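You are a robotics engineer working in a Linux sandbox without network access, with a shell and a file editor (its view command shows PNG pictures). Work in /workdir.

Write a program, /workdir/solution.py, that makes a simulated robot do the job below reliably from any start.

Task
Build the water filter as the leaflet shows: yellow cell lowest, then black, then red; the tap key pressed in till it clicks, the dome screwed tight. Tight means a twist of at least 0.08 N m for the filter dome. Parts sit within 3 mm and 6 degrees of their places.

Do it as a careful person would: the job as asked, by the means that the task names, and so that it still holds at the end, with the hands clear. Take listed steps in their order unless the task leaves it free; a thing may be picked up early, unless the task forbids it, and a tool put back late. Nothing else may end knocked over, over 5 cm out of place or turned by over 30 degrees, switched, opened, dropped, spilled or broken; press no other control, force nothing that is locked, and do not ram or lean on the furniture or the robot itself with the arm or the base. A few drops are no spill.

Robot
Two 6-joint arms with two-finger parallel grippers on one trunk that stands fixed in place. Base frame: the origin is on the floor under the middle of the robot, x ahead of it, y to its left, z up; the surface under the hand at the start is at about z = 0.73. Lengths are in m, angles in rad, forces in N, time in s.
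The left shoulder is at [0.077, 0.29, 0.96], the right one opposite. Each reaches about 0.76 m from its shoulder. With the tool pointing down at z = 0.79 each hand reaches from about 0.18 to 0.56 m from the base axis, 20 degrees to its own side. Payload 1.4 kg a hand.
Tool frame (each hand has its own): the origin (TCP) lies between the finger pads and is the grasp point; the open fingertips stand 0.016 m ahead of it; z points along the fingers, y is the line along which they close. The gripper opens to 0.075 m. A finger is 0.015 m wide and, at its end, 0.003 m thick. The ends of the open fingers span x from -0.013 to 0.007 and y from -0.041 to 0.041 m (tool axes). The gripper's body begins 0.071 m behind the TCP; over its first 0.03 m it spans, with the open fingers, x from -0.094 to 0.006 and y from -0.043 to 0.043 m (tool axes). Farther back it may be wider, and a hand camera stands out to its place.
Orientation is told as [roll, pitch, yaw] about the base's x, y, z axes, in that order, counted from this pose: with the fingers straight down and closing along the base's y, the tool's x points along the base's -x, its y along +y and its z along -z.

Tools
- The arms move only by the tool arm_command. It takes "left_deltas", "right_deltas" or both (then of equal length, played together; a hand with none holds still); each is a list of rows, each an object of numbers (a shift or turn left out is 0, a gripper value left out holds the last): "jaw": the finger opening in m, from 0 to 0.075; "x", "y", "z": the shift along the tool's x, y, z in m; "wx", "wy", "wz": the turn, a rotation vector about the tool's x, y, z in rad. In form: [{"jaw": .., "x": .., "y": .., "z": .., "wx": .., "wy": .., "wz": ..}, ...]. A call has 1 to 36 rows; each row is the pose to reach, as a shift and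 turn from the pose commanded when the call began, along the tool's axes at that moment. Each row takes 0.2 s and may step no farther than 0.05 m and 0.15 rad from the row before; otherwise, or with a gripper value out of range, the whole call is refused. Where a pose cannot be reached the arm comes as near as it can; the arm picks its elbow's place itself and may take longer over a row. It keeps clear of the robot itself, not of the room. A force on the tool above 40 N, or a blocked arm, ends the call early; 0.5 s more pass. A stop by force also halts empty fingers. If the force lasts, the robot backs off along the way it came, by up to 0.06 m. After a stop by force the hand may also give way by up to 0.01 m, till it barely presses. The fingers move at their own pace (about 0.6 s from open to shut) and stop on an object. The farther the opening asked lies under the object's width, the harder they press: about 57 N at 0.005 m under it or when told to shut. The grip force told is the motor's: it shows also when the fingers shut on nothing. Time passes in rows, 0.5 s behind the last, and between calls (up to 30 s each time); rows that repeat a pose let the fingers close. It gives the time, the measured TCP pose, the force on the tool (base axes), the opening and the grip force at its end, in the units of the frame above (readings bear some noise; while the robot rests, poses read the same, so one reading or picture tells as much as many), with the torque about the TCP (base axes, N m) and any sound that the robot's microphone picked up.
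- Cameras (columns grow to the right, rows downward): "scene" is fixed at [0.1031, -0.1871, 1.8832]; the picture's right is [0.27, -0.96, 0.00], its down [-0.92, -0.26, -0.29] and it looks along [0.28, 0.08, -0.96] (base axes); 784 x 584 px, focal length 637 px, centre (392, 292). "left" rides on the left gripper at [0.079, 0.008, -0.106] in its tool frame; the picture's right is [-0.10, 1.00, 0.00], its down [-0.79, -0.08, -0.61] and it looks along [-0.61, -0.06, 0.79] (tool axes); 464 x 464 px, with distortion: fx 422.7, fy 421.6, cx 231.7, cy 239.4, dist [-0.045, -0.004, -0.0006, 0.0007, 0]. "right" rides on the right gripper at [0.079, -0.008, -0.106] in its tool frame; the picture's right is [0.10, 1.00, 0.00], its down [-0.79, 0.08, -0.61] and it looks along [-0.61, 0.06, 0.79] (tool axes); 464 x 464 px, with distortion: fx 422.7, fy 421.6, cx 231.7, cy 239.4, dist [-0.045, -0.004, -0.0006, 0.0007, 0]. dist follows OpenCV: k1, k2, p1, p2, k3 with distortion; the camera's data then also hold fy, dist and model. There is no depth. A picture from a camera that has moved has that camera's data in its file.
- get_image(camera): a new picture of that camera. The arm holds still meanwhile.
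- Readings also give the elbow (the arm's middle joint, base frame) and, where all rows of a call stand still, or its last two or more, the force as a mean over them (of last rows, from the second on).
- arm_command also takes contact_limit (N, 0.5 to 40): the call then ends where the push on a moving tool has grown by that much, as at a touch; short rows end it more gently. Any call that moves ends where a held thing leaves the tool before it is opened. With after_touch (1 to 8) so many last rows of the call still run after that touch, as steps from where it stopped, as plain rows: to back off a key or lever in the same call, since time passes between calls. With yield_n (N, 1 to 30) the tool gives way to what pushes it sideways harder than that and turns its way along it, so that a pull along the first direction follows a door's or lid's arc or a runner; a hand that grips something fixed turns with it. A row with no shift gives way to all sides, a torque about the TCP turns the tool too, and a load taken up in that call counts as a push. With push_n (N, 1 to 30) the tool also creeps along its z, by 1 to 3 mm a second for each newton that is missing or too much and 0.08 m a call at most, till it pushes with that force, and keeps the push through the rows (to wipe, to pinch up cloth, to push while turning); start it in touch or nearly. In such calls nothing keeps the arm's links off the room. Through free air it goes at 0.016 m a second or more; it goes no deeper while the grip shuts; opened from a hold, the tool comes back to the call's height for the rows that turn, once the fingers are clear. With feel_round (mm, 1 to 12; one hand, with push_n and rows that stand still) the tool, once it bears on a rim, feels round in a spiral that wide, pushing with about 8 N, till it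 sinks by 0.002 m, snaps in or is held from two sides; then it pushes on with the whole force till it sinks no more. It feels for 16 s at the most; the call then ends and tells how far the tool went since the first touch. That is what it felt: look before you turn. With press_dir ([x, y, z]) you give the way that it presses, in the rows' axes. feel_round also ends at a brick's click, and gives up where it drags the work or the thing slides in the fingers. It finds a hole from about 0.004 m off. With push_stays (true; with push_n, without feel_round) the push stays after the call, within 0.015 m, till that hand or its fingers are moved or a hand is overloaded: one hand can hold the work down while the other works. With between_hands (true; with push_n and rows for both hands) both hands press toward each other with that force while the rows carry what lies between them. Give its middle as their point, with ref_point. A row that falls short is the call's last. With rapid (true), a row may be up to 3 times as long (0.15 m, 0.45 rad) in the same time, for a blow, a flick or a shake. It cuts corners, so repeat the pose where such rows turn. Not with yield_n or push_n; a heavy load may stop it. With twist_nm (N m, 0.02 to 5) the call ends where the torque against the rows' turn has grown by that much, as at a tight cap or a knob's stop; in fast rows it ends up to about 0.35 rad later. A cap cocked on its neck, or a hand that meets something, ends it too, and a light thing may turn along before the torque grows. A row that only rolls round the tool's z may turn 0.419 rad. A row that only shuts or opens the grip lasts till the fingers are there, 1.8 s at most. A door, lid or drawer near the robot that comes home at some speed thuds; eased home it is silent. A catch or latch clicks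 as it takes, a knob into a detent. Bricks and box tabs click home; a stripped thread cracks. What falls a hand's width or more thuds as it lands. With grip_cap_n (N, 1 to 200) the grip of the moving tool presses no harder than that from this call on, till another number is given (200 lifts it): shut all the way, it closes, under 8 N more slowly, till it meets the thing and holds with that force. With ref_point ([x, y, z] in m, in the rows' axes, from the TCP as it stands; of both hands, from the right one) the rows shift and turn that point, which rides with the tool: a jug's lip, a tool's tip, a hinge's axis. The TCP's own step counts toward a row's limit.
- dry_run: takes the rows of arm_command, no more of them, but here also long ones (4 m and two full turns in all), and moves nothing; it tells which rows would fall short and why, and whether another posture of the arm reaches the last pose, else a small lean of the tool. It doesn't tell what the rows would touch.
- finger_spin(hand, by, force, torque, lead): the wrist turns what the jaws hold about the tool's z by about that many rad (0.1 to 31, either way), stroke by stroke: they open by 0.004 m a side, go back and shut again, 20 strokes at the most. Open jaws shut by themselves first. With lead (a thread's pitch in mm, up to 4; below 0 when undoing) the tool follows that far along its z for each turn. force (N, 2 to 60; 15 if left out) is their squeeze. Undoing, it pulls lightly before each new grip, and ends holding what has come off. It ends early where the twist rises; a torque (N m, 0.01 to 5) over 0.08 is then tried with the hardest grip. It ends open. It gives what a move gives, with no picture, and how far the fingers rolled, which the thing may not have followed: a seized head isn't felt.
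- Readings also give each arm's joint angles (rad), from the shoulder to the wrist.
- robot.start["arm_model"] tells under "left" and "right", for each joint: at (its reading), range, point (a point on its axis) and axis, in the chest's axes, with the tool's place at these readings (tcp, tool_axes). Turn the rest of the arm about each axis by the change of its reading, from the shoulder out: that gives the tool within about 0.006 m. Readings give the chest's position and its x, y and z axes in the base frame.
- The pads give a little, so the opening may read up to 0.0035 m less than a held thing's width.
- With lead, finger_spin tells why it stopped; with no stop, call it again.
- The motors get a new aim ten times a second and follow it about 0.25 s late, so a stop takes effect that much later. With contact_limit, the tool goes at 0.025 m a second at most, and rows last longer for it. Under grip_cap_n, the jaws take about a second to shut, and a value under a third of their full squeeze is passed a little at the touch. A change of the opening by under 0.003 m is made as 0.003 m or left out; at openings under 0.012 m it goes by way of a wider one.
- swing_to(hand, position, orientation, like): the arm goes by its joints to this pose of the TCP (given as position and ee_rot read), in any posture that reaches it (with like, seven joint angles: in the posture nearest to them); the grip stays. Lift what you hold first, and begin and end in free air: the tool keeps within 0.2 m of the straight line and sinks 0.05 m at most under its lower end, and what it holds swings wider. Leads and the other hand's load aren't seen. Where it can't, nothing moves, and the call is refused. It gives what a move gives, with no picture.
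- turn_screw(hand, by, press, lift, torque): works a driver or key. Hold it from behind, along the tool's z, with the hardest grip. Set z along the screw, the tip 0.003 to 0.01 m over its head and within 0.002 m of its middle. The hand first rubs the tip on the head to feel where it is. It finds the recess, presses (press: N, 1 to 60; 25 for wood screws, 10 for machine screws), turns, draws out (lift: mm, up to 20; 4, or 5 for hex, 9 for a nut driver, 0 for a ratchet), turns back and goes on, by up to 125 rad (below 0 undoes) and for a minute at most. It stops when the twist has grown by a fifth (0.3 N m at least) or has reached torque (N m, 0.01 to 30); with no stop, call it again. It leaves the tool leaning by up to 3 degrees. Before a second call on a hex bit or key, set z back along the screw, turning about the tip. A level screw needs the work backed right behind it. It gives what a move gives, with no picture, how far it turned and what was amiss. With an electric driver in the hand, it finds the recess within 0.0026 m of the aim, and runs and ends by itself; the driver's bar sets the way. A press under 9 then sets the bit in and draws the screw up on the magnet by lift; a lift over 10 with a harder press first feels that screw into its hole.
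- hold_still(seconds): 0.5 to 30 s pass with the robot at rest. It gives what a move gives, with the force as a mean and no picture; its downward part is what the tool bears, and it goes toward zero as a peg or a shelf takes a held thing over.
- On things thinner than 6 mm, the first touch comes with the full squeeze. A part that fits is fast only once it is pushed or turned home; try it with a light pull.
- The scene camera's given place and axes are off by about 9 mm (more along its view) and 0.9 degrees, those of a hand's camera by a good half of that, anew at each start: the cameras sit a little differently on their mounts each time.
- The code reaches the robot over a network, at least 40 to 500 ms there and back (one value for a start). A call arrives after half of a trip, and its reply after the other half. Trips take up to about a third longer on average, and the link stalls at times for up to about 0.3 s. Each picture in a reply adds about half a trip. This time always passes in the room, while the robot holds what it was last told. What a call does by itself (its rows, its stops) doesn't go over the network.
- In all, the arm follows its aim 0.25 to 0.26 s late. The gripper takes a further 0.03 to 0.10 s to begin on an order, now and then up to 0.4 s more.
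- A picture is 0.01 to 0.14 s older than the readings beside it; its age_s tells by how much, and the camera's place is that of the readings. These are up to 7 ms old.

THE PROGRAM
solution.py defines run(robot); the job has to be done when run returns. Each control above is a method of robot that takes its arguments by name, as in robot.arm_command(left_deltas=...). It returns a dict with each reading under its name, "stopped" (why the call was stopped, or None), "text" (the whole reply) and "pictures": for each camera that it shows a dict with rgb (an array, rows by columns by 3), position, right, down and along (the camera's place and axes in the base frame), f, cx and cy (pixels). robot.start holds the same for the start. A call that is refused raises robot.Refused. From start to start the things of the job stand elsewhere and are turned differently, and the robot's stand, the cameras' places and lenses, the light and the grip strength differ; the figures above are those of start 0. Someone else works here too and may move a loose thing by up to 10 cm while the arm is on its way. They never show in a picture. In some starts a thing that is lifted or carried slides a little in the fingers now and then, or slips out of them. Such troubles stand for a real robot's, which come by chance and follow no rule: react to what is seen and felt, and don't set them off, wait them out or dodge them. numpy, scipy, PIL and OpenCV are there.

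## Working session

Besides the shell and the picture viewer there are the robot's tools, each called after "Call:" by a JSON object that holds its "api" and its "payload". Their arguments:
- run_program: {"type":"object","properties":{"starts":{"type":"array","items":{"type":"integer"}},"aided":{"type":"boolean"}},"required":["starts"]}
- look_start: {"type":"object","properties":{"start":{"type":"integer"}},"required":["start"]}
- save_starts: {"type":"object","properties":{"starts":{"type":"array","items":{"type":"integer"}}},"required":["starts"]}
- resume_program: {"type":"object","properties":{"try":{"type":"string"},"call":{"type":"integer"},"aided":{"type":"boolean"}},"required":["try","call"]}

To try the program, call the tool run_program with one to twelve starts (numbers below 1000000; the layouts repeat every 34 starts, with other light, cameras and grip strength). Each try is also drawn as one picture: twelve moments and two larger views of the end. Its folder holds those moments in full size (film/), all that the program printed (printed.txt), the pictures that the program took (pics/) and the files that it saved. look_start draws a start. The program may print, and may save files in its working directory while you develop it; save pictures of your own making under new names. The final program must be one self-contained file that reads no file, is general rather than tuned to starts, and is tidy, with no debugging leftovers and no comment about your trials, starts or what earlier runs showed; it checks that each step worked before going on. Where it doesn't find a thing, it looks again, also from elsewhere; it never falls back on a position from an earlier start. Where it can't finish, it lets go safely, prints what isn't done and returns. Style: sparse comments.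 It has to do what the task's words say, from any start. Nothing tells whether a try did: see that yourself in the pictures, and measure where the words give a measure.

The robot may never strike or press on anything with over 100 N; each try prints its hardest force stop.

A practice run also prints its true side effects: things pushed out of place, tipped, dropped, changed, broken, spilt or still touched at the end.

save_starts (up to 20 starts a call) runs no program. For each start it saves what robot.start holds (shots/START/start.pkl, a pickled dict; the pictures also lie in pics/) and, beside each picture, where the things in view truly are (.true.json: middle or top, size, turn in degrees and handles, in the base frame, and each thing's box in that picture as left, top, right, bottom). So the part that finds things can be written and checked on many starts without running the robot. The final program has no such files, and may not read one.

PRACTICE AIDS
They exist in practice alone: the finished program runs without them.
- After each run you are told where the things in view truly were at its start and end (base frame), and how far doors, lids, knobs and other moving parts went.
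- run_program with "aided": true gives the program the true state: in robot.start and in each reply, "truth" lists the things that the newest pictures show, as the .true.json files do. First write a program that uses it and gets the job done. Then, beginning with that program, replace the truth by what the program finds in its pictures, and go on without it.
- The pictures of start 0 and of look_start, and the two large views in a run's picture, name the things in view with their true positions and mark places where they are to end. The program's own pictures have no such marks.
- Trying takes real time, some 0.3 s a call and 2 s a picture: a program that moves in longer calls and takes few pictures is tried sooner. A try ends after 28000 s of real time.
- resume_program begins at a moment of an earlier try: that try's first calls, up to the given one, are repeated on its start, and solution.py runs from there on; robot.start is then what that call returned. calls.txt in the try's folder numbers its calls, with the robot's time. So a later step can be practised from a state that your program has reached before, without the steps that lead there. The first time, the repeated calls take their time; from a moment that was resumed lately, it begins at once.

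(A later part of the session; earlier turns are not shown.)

```bash
cd /workdir; cat dev/p1.py dev/p2.py
```

```text
"""Builds the water filter from its loose parts with two arms, guided by the cameras.

The arms' readings are off by millimetres and degrees, so the program calibrates both arms
against the parts it sees, and measures each held part and its seat again before joining them.
Lengths are in metres and poses are 4x4 matrices; the tables of shapes are in millimetres.
"""
import contextlib
import itertools
import math

import cv2
import numpy as np
from scipy.sparse.csgraph import dijkstra
from scipy.spatial.distance import cdist
from scipy.spatial.transform import Rotation

MM = 1e-3
X, Y, Z = np.eye(3)
BOARD, TABLE = 0.742, 0.730
FINGERS_DOWN = np.diag([-1.0, 1.0, -1.0])
WIDE = 0.075


class Failed(Exception):
    """A step did not work."""


class Unreachable(Failed):
    """A pose is out of an arm's reach."""

    def __init__(self):
        super().__init__("a pose was out of reach")


class Dropped(Failed):
    """A part slipped out of the fingers."""

    def __init__(self, name, place):
        super().__init__(f"the {name} slipped out of the fingers")
        self.place = place


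# ---------------------------------------------------------------- poses

def norm(v):
    return np.linalg.norm(v, axis=-1)


def unit(v):
    return v / (norm(v)[..., None] + 1e-12)


def skew(v):
    return np.array([[0, -v[2], v[1]], [v[2], 0, -v[0]], [-v[1], v[0], 0]])


def turn(w):
    return cv2.Rodrigues(np.asarray(w, float))[0]


def turn_of(R):
    return Rotation.from_matrix(R).as_rotvec()


def turn_onto(a, b):
    """The least turn that takes the direction a to the direction b."""
    axis = np.cross(a, b)
    return turn(unit(axis if norm(axis) > 1e-9 else np.cross(a, X + 0.3 * Y)) * math.atan2(norm(axis), a @ b))


def pose(p=(0, 0, 0), R=np.eye(3)):
    T = np.eye(4)
    T[:3, :3], T[:3, 3] = R, p
    return T


def inverse(T):
    return pose(-T[:3, :3].T @ T[:3, 3], T[:3, :3].T)


def apply(T, points):
    return points @ T[:3, :3].T + T[:3, 3]


def shifted(T, shift):
    return pose(T[:3, 3] + shift, T[:3, :3])


def nudged(T, d):
    return pose(T[:3, 3] + d[:3], turn(d[3:]) @ T[:3, :3])


def gap(A, B):
    """The shift and turn that take pose B to pose A."""
    return np.r_[A[:3, 3] - B[:3, 3], turn_of(A[:3, :3] @ B[:3, :3].T)]


def lever(r):
    """Carries a small shift and turn over to a point that lies r farther on."""
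    L = np.eye(6)
    L[:3, 3:] = -skew(r)
    return L


def both(R):
    return np.kron(np.eye(2), R)


def aim(yaw, pitch):
    """A tool orientation with the fingers leaning by pitch from straight down towards yaw."""
    return turn(Z * yaw) @ turn(-Y * pitch) @ FINGERS_DOWN


def righted(T):
    return pose(T[:3, 3], turn_onto(T[:3, 2], Z) @ T[:3, :3])


def tilt_of(T):
    return math.acos(np.clip(T[2, 2], -1, 1))


# ---------------------------------------------------------------- the arm as it truly is

class Linkage:
    """One arm's kinematics, with the errors between its readings and its true pose."""

    NEUTRAL = np.array([0, 0, math.pi / 2, math.pi / 2, math.pi / 2, 0])
    LOW = np.array([-2.58, -1.53, 0.33, -1.53, 0.04, -2.05])
    HIGH = np.array([3.0, 2.05, 3.05, 1.53, 3.1, 2.05])
    FLEX = np.array([0, 0.8, 0.1, 8.9, 19.8, 0]) * 1e-3
    LASH = np.array([-2.3, -0.3, 0, -0.1, -0.9, -0.5]) * 1e-3
    # joint offsets, shift and tilt of the shoulder, shift and turn of the camera, extra flex
    USUAL = np.r_[-4, -2, 0, -10, -15, 0, 0, 0, 0, 0, -12, 0, np.zeros(12)] * 1e-3
    SPREAD = np.r_[7, 13, 10, 38, 24, 30, 8, 4, 4, 4, 8, 3, 4.5, 4.5, 4.5, 8, 8, 8,
                   0.01, 0.3, 0.3, 2, 4, 0.01] * 1e-3

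    def __init__(self, side):
        self.side = side
        s = self.sign = 1 if side == "left" else -1
        self.axes = np.array([-s * Z, Y, Y, Y, s * X, s * Z])
        self.pivots = np.array([[0.06, 0, 0.919], [0.08, 0, 0.96], [0.08, 0, 1.224], [0.325, 0, 1.284],
                                [0.3645, 0, 1.21], [0.325, 0, 1.1746]]) + 0.3 * s * Y
        self.rest = pose([0.281, 0.3 * s, 1.0437], FINGERS_DOWN)
        self.twists = np.zeros((6, 4, 4))
        for twist, axis, pivot in zip(self.twists, self.axes, self.pivots):
            twist[:3, :3], twist[:3, 3] = skew(axis), -np.cross(axis, pivot)
        self.camera_rest = pose([0.0792, 0.0077 * s, -0.1073],
                                turn(Z * s * 0.0977) @ turn(-Y * 0.659) @ turn(Z * math.pi / 2))
        self.errors = self.USUAL.copy()

    def links(self, q):
        angle = (q - self.NEUTRAL)[..., None, None]
        T = np.eye(4) + np.sin(angle) * self.twists + (1 - np.cos(angle)) * (self.twists @ self.twists)
        for i in range(1, 6):
            T[..., i, :, :] = T[..., i - 1, :, :] @ T[..., i, :, :]
        return T

    def joint_lines(self, links):
        R = links[..., :3, :3]
        return (R @ self.pivots[..., None])[..., 0] + links[..., :3, 3], (R @ self.axes[..., None])[..., 0]

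    def nominal(self, q):
        return self.links(q)[..., 5, :, :] @ self.rest

    def weight(self, q):
        """The torques that the links' weight puts on the joints."""
        links = self.links(q)
        P, A = self.joint_lines(links)
        hand = apply(links[5] @ self.rest, np.array([[-0.044, 0, -0.1562], [-0.039, 0, -0.0912]]))
        centres = np.vstack([(P[1] + P[2]) / 2, (P[2] + P[3]) / 2, P[4], hand])
        borne = np.triu(np.ones((6, 6)))[:, 1:] * [1.3, 0.9, 0.45, 0.4, 0.6] * 9.81
        moment = borne @ centres - borne.sum(1)[:, None] * P
        return A[:, 1] * moment[:, 0] - A[:, 0] * moment[:, 1]

    def slip(self, weight, way):
        return self.errors[:6] + (self.FLEX + self.errors[18:]) * weight + self.LASH * way

    def shoulder(self):
        R = turn(self.errors[9:12])
        return pose(self.errors[6:9] + self.pivots[0] - R @ self.pivots[0], R)

    def mount(self):
        return nudged(self.camera_rest, self.errors[12:18])

    def tool(self, q, way=0):
        return self.shoulder() @ self.nominal(q + self.slip(self.weight(q), way))

    def camera(self, q, way, weight):
        """The camera's true pose and how each of the errors moves it."""
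        links = self.shoulder() @ self.links(q + self.slip(weight, way))
        P, A = self.joint_lines(links)
        tool = links[5] @ self.rest
        T = tool @ self.mount()
        joints = np.vstack([np.cross(A, T[:3, 3] - P).T, A.T])
        return T, np.hstack([joints, lever(T[:3, 3] - P[0]), both(tool[:3, :3]), joints * weight])

    def solve_nominal(self, T):
        x, z = T[:3, 0], T[:3, 2]
        wrist = T[:3, 3] - 0.1663 * z - 0.044 * x - [0.06, 0.3 * self.sign, 0.96]
        azimuth = math.atan2(wrist[1], wrist[0])
        c, s = math.cos(azimuth), math.sin(azimuth)
        lean = math.atan2(c * z[0] + s * z[1], -z[2])
        out = math.hypot(wrist[0], wrist[1]) - 0.02 - 0.074 * math.sin(lean)
        up = wrist[2] + 0.074 * math.cos(lean)
        upper, fore = 0.264, math.hypot(0.245, 0.06)
        bend = (out * out + up * up - upper * upper - fore * fore) / (2 * upper * fore)
        if abs(bend) >= 1:
            return None
        bend = math.acos(bend)
        q2 = math.atan2(out, up) - math.atan2(fore * math.sin(bend), upper + fore * math.cos(bend))
        q3 = bend + math.atan2(0.06, 0.245)
        q5 = math.pi / 2 + self.sign * math.asin(np.clip(c * z[1] - s * z[0], -1, 1))
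        ahead = np.array([c * math.cos(lean), s * math.cos(lean), math.sin(lean)])
        q6 = math.atan2(-ahead @ T[:3, 1], -ahead @ x) * self.sign
        return np.array([-self.sign * azimuth, q2, q3, math.pi - lean - q2 - q3, q5, q6])

    def solve(self, T, margin=0.03):
        """The readings at which the tool truly has the pose T, or None if it is out of reach."""
        q = self.solve_nominal(inverse(self.shoulder()) @ T)
        if q is None:
            return None
        q = q - self.slip(self.weight(q - self.errors[:6]), 0)
        return q if self.leeway(q) > margin else None

    def leeway(self, q):
        return min((q - self.LOW).min(), (self.HIGH - q).min())


# ---------------------------------------------------------------- shapes

COLOURS = ("white", "glass", "blue", "yellow", "red", "black")


class Shape:
    """A part as upright tubes (colour, inner and outer radius, bottom, top, x, y) and its visible edges.

    rims are circles (radius, height, x), sides are cones (radius and height of both ends, x)
    whose outline shows, lines are chains of corners, and cap is a rounded top (radius, base, height).
    """

    def __init__(self, tubes, rims=(), sides=(), lines=(), cap=()):
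        def table(rows, width):
            return np.array([list(row) + [0] * (width - len(row)) for row in rows], float).reshape(-1, width) * MM

        self.colours = np.array([COLOURS.index(tube[0]) for tube in tubes], int)
        self.tubes = table([tube[1:] for tube in tubes], 6)
        self.opaque = self.tubes[self.colours != COLOURS.index("glass")]
        self.rims, self.sides, self.cap = table(rims, 3), table(sides, 5), np.array(cap) * MM
        self.lines = [(a, b) for chain in lines for a, b in itertools.pairwise(np.array(chain) * MM)]
        self.hull = np.array([[x + r * math.cos(a), y + r * math.sin(a), z] for _, r, low, high, x, y in self.tubes
                              for z in (low, high) for a in np.linspace(0, 2 * math.pi, 16 if r < 0.04 else 32, False)])
        self.hull = self.hull.reshape(-1, 3)
        self.corners = self.hull[np.unique(np.round(self.hull / 0.012), axis=0, return_index=True)[1]]
        self.height = self.tubes[:, 3].max(initial=0)
        self.radius = norm(self.hull[:, :2]).max(initial=0)
        self.girth = self.tubes[:, 1].max(initial=0)
        self.middle = Z * self.height / 2

    def edges(self, eye, spacing):
        """Points on the edges seen from eye, and the edges' directions there."""
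        points, ways = [], []

        def line(a, b):
            n = int(np.clip(norm(np.cross(b - a, unit(a - eye))) / spacing, 1, 30))
            points.append(a + (b - a) * (np.arange(n)[:, None] + 0.5) / n)
            ways.append(np.tile(unit(b - a), (n, 1)))

        for r, z, x in self.rims:
            n = int(np.clip(2 * math.pi * r / spacing, 12, 110))
            c = np.exp(2j * math.pi * np.arange(n) / n)
            points.append(np.c_[x + r * c.real, r * c.imag, np.full(n, z)])
            ways.append(np.c_[-c.imag, c.real, np.zeros(n)])
        for r0, z0, r1, z1, x in self.sides:
            level = complex(eye[0] - x, eye[1])
            cos = (r0 + (r1 - r0) * (eye[2] - z0) / (z1 - z0)) / (abs(level) + 1e-9)
            for sign in (-1, 1) if abs(cos) < 0.97 else ():
                c = level / abs(level) * complex(cos, sign * math.sqrt(1 - cos * cos))
                line(np.array([x + r0 * c.real, r0 * c.imag, z0]), np.array([x + r1 * c.real, r1 * c.imag, z1]))
        for a, b in self.lines:
            line(a, b)
        if len(self.cap):
            r, z, h = self.cap
            scale = np.array([r, r, h])
            e = (eye - Z * z) / scale
            c = np.exp(2j * math.pi * np.linspace(0, 1, int(np.clip(2 * math.pi * r / spacing, 12, 110)), False))
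            u, v = turn_onto(Z, unit(e))[:, :2].T
            circle = e / (e @ e) + math.sqrt(max(1 - 1 / (e @ e), 0)) * (np.outer(c.real, u) + np.outer(c.imag, v))
            points.append((circle * scale + Z * z)[circle[:, 2] > 0])
            ways.append(unit(np.cross(e, circle) * scale)[circle[:, 2] > 0])
        return np.vstack(points), np.vstack(ways)

    def distance(self, points):
        inner, outer, low, high, x, y = self.tubes.T
        r = np.hypot(points[..., :1] - x, points[..., 1:2] - y)
        across = np.maximum(r - outer, np.where(inner > 0, inner - r, -1))
        along = np.maximum(points[..., 2:] - high, low - points[..., 2:])
        return np.where((across > 0) & (along > 0), np.hypot(across, along), np.maximum(across, along)).min(-1)


def entries(tubes, eye, rays, shrink=0.0):
    """At which multiple of each ray it first enters each tube; infinite for a miss."""
    inner, outer, low, high, x, y = tubes.T
    dx, dy, dz = rays.T[..., None] + 1e-12
    flat = dx * dx + dy * dy
    nearest = ((x - eye[0]) * dx + (y - eye[1]) * dy) / flat
    passing = (x - eye[0]) ** 2 + (y - eye[1]) ** 2 - nearest * nearest * flat
    within = np.sqrt(np.maximum((outer - shrink) ** 2 - passing, 0) / flat)
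    hollow = np.sqrt(np.maximum(np.where(inner > 0, inner + shrink, 0) ** 2 - passing, 0) / flat)
    a, b = (low + shrink - eye[2]) / dz, (high - shrink - eye[2]) / dz
    first = np.maximum(np.maximum(np.minimum(a, b), nearest - within), 0)
    first = np.where(abs(first - nearest) < hollow, nearest + hollow, first)
    return np.where(first < np.minimum(np.maximum(a, b), nearest + within), first, np.inf)


def cell(colour):
    return Shape([(colour, 0, 15, 0, 20), (colour, 0, 16.5, 1.5, 18.5)],
                 [(16.5, 1.25), (16.5, 18.5), (14.75, 19.9)], [(16.45, 2, 16.45, 18)])


def paddle(x):
    half = [(12.7, 20.2), (15.05, 35.8), (14.1, 38.6), (11.25, 39.8)]
    return [(x, -y, z) for y, z in half] + [(x, y, z) for y, z in half[::-1]]


CELLS = ("yellow", "black", "red")
SHAPES = {
    "tank": Shape(
        [("white", 0, 74, 0, 18), ("white", 0, 70, 18, 22), ("glass", 66.5, 70, 22, 125),
         ("white", 7.05, 12.1, 36, 57.5, -100), ("white", 0, 7, 36, 50, -82), ("white", 0, 7, 36, 50, -73)],
        [(74.2, 0.5), (74.2, 18), (70, 22), (28.1, 25.5), (70, 125), (66.5, 124.6),
         (7.05, 57.4, -100), (12.1, 57.7, -100), (12.1, 36.3, -100)],
        [(70, 25, 70, 122), (12.1, 38, 12.1, 55, -100)]),
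    "key": Shape(
        [("blue", 0, 6.6, 0, 16), ("blue", 0, 10.5, 16, 20), ("blue", 0, 4, 30, 39, 0, -10.8),
         ("blue", 0, 4, 30, 39, 0, 10.8)] + [("blue", 0, 4, 20, 40, 0, y) for y in (-8, -4, 0, 4, 8)],
        [(6.5, 0.5), (10.4, 16.05), (10.4, 20.1)], [(6.85, 1, 6.85, 15)], [paddle(-3.8), paddle(3.8)]),
    "case": Shape(
        [("white", 0, 27.3, 0, 21), ("white", 0, 7, 21, 47)],
        [(27.2, 20.7), (27.35, 1.3), (7.1, 45.9)], [(7, 23, 7, 44), (27.3, 3, 27.3, 19)]),
    "deck": Shape(
        [("white", 21, 66, 0, 8), ("white", 21, 75.2, 8, 12.8), ("white", 71.1, 75.2, 8, 20.5),
         ("white", 21, 25, 8, 26.5)],
        [(75.2, 20.7), (71.1, 19), (75.2, 8), (71.2, 12.8), (25, 12.9), (21, 26.1), (25, 26.4)]),
    "sleeve": Shape(
        [("white", 17.3, 24.6, 52.4, 65), ("glass", 17.3, 20.6, 0, 52.4)],
        [(24.5, 64.9), (24.5, 52.4), (17.2, 63.7), (20.75, 2.8)], [(20.45, 4, 20.45, 50), (24.5, 54, 24.5, 64)]),
    **{colour: cell(colour) for colour in CELLS},
    "dome": Shape(
        [("blue", 0, 29, 0, 20.7), ("white", 0, 29, 20.7, 38), ("white", 0, 26.3, 38, 46),
         ("white", 0, 19, 46, 53.5), ("white", 0, 10, 53.5, 57.6)],
        [(29, 0.3), (29.15, 21.3)], [(29, 2, 29, 21), (28.4, 24, 28.2, 36)], cap=(28.2, 37.2, 22)),
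    "ring": Shape(
        [("glass", 66.5, 70, 0, 85), ("blue", 69.9, 70.3, 68, 77.7)],
        [(70, 0.3), (66.5, 0.3), (70, 84.8), (66.5, 84.8), (70.3, 68), (70.3, 77.7)], [(70, 2, 70, 65)]),
< truncated lines 355-362 >
...-11), (-24, 7, -11)]
FINGER_ROOT = [(6, 0, -11), (6, 7.7, -11), (-29, 1, -11), (-24, 7, -11), (7, 24.3, -53), (7, 24, -71), (7, 2, -71),
               (-80, 3, -68), (-70, 22, -68)]
RACK = np.array([(10, y, z) for y in (-70, 70) for z in (-67, -90)]) * MM


def on_fingers(corners, opening):
    """Corners of one finger, in millimetres from its pad, on both fingers in the tool's frame."""
    return [(np.array(corners) + Y * opening / MM / 2) * [1, side, 1] for side in (-1, 1)]


# ---------------------------------------------------------------- pictures

def ramp(value, nothing, full):
    return np.clip((value - nothing) / (full - nothing), 0, 1)


def sample(image, pixels):
    pixels = pixels.astype(np.float32)
    return cv2.remap(image, pixels[..., 0], pixels[..., 1], cv2.INTER_LINEAR)


class Match:
    """Where a shape was found in a picture, how well it fits, and what that says about its pose."""

    def __init__(self, T, edges=0.0, colour=0.0, shown=0.0, evidence=None, doubt=None):
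        self.pose, self.edges, self.colour, self.shown = T, edges, colour, shown
        self.evidence, self.doubt = evidence, doubt
        self.quality = (edges + colour) / 2


class Shot:
    """A picture prepared for finding shapes in it, taken by a camera with the pose self.camera."""

    PAD, BINS = 170, 8

    def __init__(self, picture, camera):
        self.camera = camera
        self.focal = np.array([picture["f"], picture.get("fy", picture["f"])])
        self.centre = np.array([picture["cx"], picture["cy"]])
        self.dist = picture.get("dist", np.zeros(5))
        rgb = cv2.GaussianBlur(picture["rgb"].astype(np.float32), (0, 0), 0.8)
        self.size = np.array(rgb.shape[1::-1])
        self.masked = np.zeros(rgb.shape[:2], np.uint8)
        self.screens = []
        light = cv2.GaussianBlur(rgb.mean(2), (0, 0), 2)[..., None] + 12
        mixed = rgb @ np.array([[0.33, 0.33, 0.33], [0.9, 0, -0.9], [-0.45, 0.9, -0.45]], np.float32).T
        self.slope = [cv2.Sobel(mixed, -1, 1 - i, i) / 8 / light for i in (0, 1)]
        r, g, b = np.moveaxis(np.log(cv2.GaussianBlur(rgb, (0, 0), 0.6) + 3), 2, 0)
        warm, level = r - b, g - np.percentile(g, 80)
        plain = ramp(warm, -0.65, -0.4) * ramp(r - g, 0.6, 0.4)
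        self.colours = np.array([
            plain * ramp(warm - 0.15 * level, 0.42, 0.22) * ramp(level, -1.0, -0.6),
            plain * ramp(warm, 0.4, 0.15) * ramp(level, -1.3, -0.9),
            ramp(warm, -0.3, -0.6),
            ramp(g - b, 0.42, 0.65) * ramp(r - g, 0.5, 0.35),
            ramp(r - g, 0.45, 0.7),
            plain * ramp(warm, 0.55, 0.25) * ramp(level, -0.35, -0.75)])
        self.cache = {}

    def pixels(self, points):
        local = (points - self.camera[:3, 3]) @ self.camera[:3, :3]
        x, y = np.moveaxis(local[..., :2] / np.maximum(local[..., 2:], 0.005), -1, 0)
        k1, k2, p1, p2 = self.dist[:4]
        r2 = np.minimum(x * x + y * y, 2)
        radial = 1 + k1 * r2 + k2 * r2 * r2
        bent = [x * radial + 2 * p1 * x * y + p2 * (r2 + 2 * x * x), y * radial + p1 * (r2 + 2 * y * y) + 2 * p2 * x * y]
        return np.stack(bent, -1) * self.focal + self.centre

    def depth(self, points):
        return (points - self.camera[:3, 3]) @ self.camera[:3, 2]

    def in_picture(self, pixels, border=3):
        return ((pixels > border) & (pixels < self.size - 1 - border)).all(-1)

    def unmasked(self, pixels):
        ok = self.in_picture(pixels)
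        ok[ok] = self.masked[pixels[ok, 1].astype(int), pixels[ok, 0].astype(int)] == 0
        return ok

    def mask(self, points, margin):
        outline = cv2.convexHull(np.clip(self.pixels(points), -3000, 3000).astype(np.int32))
        cv2.fillConvexPoly(self.masked, outline, 1)
        cv2.polylines(self.masked, [outline], True, 1, 2 * margin)
        self.cache.clear()

    def mask_balls(self, centres, radii):
        for pixel, depth, radius in zip(self.pixels(centres), self.depth(centres), radii):
            if depth > radius and self.in_picture(pixel, -300):
                cv2.circle(self.masked, pixel.astype(int).tolist(), int(radius * self.focal[0] / depth) + 2, 1, -1)
        self.cache.clear()

    def mask_fingers(self, tool, opening, own=True):
        for piece in (FINGER_TIP, FINGER_ROOT):
            for corners in on_fingers(piece, opening):
                self.mask(apply(tool, corners * MM), 4)
        if own:
            self.mask(apply(tool, RACK), 4)

    def unscreened(self, points, own):
        """Which points no other part hides."""
        ok, eye = self.depth(points) > 0.02, self.camera[:3, 3]
        for shape, T in self.screens:
            if shape is not own:
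                local = (eye - T[:3, 3]) @ T[:3, :3]
                ok &= entries(shape.opaque, local, (points - eye) @ T[:3, :3], 0.3 * MM).min(1) > 1
        return ok

    def outline(self, shape, T):
        """The shape's edge points that should show, with their pixels and the edges' normals."""
        eye = (self.camera[:3, 3] - T[:3, 3]) @ T[:3, :3]
        spacing = norm(eye - shape.middle) / self.focal[0] * (3 if self.focal[0] > 500 else 5)
        points, ways = shape.edges(eye, spacing)
        free = entries(shape.opaque, eye, points - eye, 0.7 * MM).min(1, initial=np.inf) > 1
        points, ways = apply(T, points[free]), ways[free] @ T[:3, :3].T
        pixels = self.pixels(points)
        along = unit(self.pixels(points + 1e-4 * ways) - pixels)
        return points, pixels, np.c_[-along[:, 1], along[:, 0]], self.unscreened(points, shape)

    def in_view(self, shape, T):
        """The share of the shape's edges that should show."""
        _, pixels, _, ok = self.outline(shape, T)
        return (ok & self.unmasked(pixels)).mean()

    def patches(self, shape, T):
        """Pixels on and just around the shape, the colour to look at there, and its weight for or against."""
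        eye = (self.camera[:3, 3] - T[:3, 3]) @ T[:3, :3]
        ahead = unit(shape.middle - eye)
        across = turn_onto(Z, ahead)[:, :2]
        flat = ((shape.hull - eye) @ across) / np.maximum((shape.hull - eye) @ ahead, 0.02)[:, None]
        low, high, n = flat.min(0), flat.max(0), 22
        grid = np.stack(np.meshgrid(*np.linspace(low - 0.12 * (high - low), high + 0.12 * (high - low), n).T), -1)
        rays = ahead + grid.reshape(-1, 2) @ across.T
        hits = entries(shape.tubes, eye, rays)
        hit = np.isfinite(hits.min(1))
        colour = np.where(hit, shape.colours[(hits + (shape.colours == COLOURS.index("glass"))).argmin(1)], -1)
        points = apply(T, eye + rays * np.where(hit, hits.min(1), norm(shape.middle - eye))[:, None])
        pixels, colours, weights = [], [], []
        at, ok = self.pixels(points), self.unscreened(points, shape)
        for c in np.unique(colour[hit]):
            inside = colour == c
            near = cv2.dilate(inside.reshape(n, n).astype(np.uint8), np.ones((5, 5))).ravel() > 0
            around = near & ~hit if c < 2 else near & ~inside
            for chosen, weight in ((inside, 1.0), (around, -0.5 if c < 2 else -1.0)):
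                pixels.append(at[chosen & ok])
                colours.append(np.full((chosen & ok).sum(), c))
                weights.append(np.full((chosen & ok).sum(), weight * (0.5 if c == 1 else 1) / max(chosen.sum(), 4)))
        weights = np.concatenate(weights)
        return np.vstack(pixels), np.concatenate(colours), weights / (abs(weights).sum() + 1e-9)

    def maps(self, slack):
        """For each edge direction and colour, how much speaks for it within slack pixels."""
        if slack not in self.cache:
            gx, gy = self.slope
            xx, yy, xy = (gx * gx).sum(2), (gy * gy).sum(2), (gx * gy).sum(2)
            strength, angle = np.sqrt(xx + yy), np.arctan2(2 * xy, xx - yy)
            kernel = cv2.getStructuringElement(cv2.MORPH_ELLIPSE, (2 * slack - 1,) * 2)
            edges = np.array([
                cv2.GaussianBlur(cv2.dilate(ramp(strength * ramp(np.cos(angle - 2 * math.pi * i / self.BINS), 0.2, 0.85),
                                                 0.012, 0.05), kernel), (0, 0), 0.5 * slack)
                for i in range(self.BINS)])
            edges = edges - 0.5 * np.roll(edges, self.BINS // 2, 0) - 0.25
            colours = [cv2.GaussianBlur(c, (0, 0), 0.6 * slack) - 0.5 for c in self.colours]
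            stack = np.concatenate([edges, colours]) * (self.masked == 0)
            self.cache[slack] = np.pad(stack.astype(np.float32), [(0, 0)] + [(self.PAD, self.PAD)] * 2)
        return self.cache[slack]

    def slide(self, shape, T, reach, slack):
        """The best shift of the shape's image within reach pixels, and its score."""
        _, pixels, normals, ok = self.outline(shape, T)
        bins = np.round(np.arctan2(normals[ok, 1], normals[ok, 0]) * self.BINS / math.pi).astype(int) % self.BINS
        pixels, weights = pixels[ok], np.full(len(bins), 1 / max(len(ok), 1))
        if len(shape.tubes):
            at, colours, votes = self.patches(shape, T)
            pixels, bins, weights = np.vstack([pixels, at]), np.r_[bins, colours + self.BINS], np.r_[weights, votes]
        step = max(1, round(0.7 * slack))
        reach = math.ceil(min(reach, 76) / step) * step
        shifts = np.arange(-reach, reach + 1, step)
        maps, total = self.maps(slack), np.zeros((len(shifts),) * 2, np.float32)
        ok = self.in_picture(pixels, -80)
        for (u, v), c, w in zip(np.round(pixels[ok]).astype(int) + self.PAD, bins[ok], weights[ok].astype(np.float32)):
            total += w * maps[c, v - reach:v + reach + 1:step, u - reach:u + reach + 1:step]
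        row, column = np.unravel_index(total.argmax(), total.shape)
        return np.array([shifts[column], shifts[row]]), total[row, column]

    def sensitivity(self, points, normals, origin):
        """How far each point's image moves along its normal for a small shift and turn about origin."""
        local = (points - self.camera[:3, 3]) @ self.camera[:3, :3]
        g = np.c_[normals, -(normals * local[:, :2]).sum(1) / local[:, 2]] * self.focal[0] / local[:, 2:]
        g = g @ self.camera[:3, :3].T
        return np.c_[g, np.cross(points - origin, g)]

    def image_doubt(self, shape, T, doubt):
        J = self.sensitivity(np.tile(apply(T, shape.middle), (2, 1)), np.eye(2), T[:3, 3])
        return J, J @ doubt @ J.T + 0.01 * np.eye(2)

    def moved_by(self, shape, T, shift, doubt):
        """The likeliest pose at which the shape's image lies shifted by so many pixels."""
        goal = self.pixels(apply(T, shape.middle)) + shift
        for _ in range(3):
            J, spread = self.image_doubt(shape, T, doubt)
            T = nudged(T, doubt @ J.T @ np.linalg.solve(spread, goal - self.pixels(apply(T, shape.middle))))
        return T

    def nearest_edges(self, pixels, normals, reach):
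        """For each point, how far along its normal the likeliest edge lies, and how distinct it is."""
        offsets = np.arange(-reach - 1, reach + 1.1, 0.5)
        gx, gy = (sample(s, pixels[:, None] + offsets[:, None] * normals[:, None]) for s in self.slope)
        nx, ny = normals.T[..., None, None]
        edge = np.maximum(norm(gx * nx + gy * ny) - norm(gx * ny - gy * nx), 0)
        peaks = (edge[:, 1:-1] >= edge[:, :-2]) & (edge[:, 1:-1] > edge[:, 2:])
        appeal = peaks * np.sqrt(edge[:, 1:-1]) * np.exp(-0.7 * (offsets[1:-1] / reach) ** 2)
        i, j = np.arange(len(pixels)), appeal.argmax(1) + 1
        a, b, c = edge[i, j - 1], edge[i, j], edge[i, j + 1]
        fine = np.clip(0.25 * (a - c) / (a - 2 * b + c - 1e-9), -0.25, 0.25)
        return offsets[j] + fine, ramp(b, 0.008, 0.04) * (appeal.max(1) > 0)

    def polish(self, shape, T, expected, doubt, reaches=(3, 2, 2)):
        """Fits the shape's edges, beginning at the pose T."""
        prior = np.linalg.inv(doubt + 1e-10 * np.eye(6))
        for reach in reaches:
            points, pixels, normals, ok = self.outline(shape, T)
            ok &= self.unmasked(pixels)
            if ok.sum() < 10:
                return Match(T)
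            miss, distinct = self.nearest_edges(pixels[ok], normals[ok], reach)
            J = self.sensitivity(points[ok], normals[ok], T[:3, 3])
            step, astray = np.zeros(6), gap(T, expected)
            for scale in (reach, reach / 2, reach / 3, max(reach / 4, 0.5)):
                w = distinct / (1 + ((miss - J @ step) / scale) ** 2) * min(6, 300 / ok.sum())
                H = J.T @ (J * w[:, None])
                step = np.linalg.solve(H + prior, J.T @ (w * miss) - prior @ astray)
            T, miss = nudged(T, step), miss - J @ step
        edges = colour = (distinct * ramp(abs(miss), 1.8, 0.8)).mean()
        if len(shape.tubes):
            at, colours, votes = self.patches(shape, T)
            seen = self.unmasked(at)
            found = self.colours[colours[seen], at[seen, 1].round().astype(int), at[seen, 0].round().astype(int)]
            colour = votes[seen] @ found / (votes[seen].clip(0).sum() + 1e-3)
        evidence = np.linalg.qr(np.c_[J, -miss] * np.sqrt(w)[:, None], mode="r")[:6]
        return Match(T, edges, colour, ok.mean(), evidence, np.linalg.inv(H + prior))

    def shows(self, colour, pixel, reach, size):
        (u0, v0), (u1, v1) = np.maximum([pixel - reach - size, pixel + reach + size], 0).astype(int)
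        return self.colours[colour, v0:v1, u0:u1].sum() > 0.2 * size * size

    def find(self, shape, guesses, doubt, keep=3, allowed=None):
        """The best fit of the shape near any of the guessed poses, each as uncertain as doubt."""
        tried = []
        for T in guesses:
            middle = apply(T, shape.middle)
            if self.depth(middle) < 0.05:
                continue
            size = max(shape.radius, 0.01) * self.focal[0] / self.depth(middle)
            reach = 3 * math.sqrt(np.linalg.eigvalsh(self.image_doubt(shape, T, doubt)[1])[1]) + 2
            if not self.in_picture(self.pixels(middle), -min(reach + size / 2, 110)):
                continue
            if len(set(shape.colours)) == 1 and not self.shows(shape.colours[0], self.pixels(middle), reach, size):
                continue
            slack = 1 if size < 25 or self.focal[0] > 500 or reach < 6 else 2 if size < 50 or reach < 15 else 4
            tried.append((*self.slide(shape, T, reach, slack), slack, T))
        matches = [Match(None)]
        for shift, _, slack, expected in sorted(tried, key=lambda t: -t[1]):
            T = self.moved_by(shape, expected, shift, doubt)
            if allowed and not allowed(T):
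                continue
            T = self.moved_by(shape, T, self.slide(shape, T, 3 * slack, slack)[0], doubt)
            matches.append(self.polish(shape, T, expected, doubt, (2 * slack + 1, slack + 2, 3, 2, 2)))
            if len(matches) > keep:
                break
        return max(matches, key=lambda m: m.quality * min(1, 0.4 + m.shown))
```

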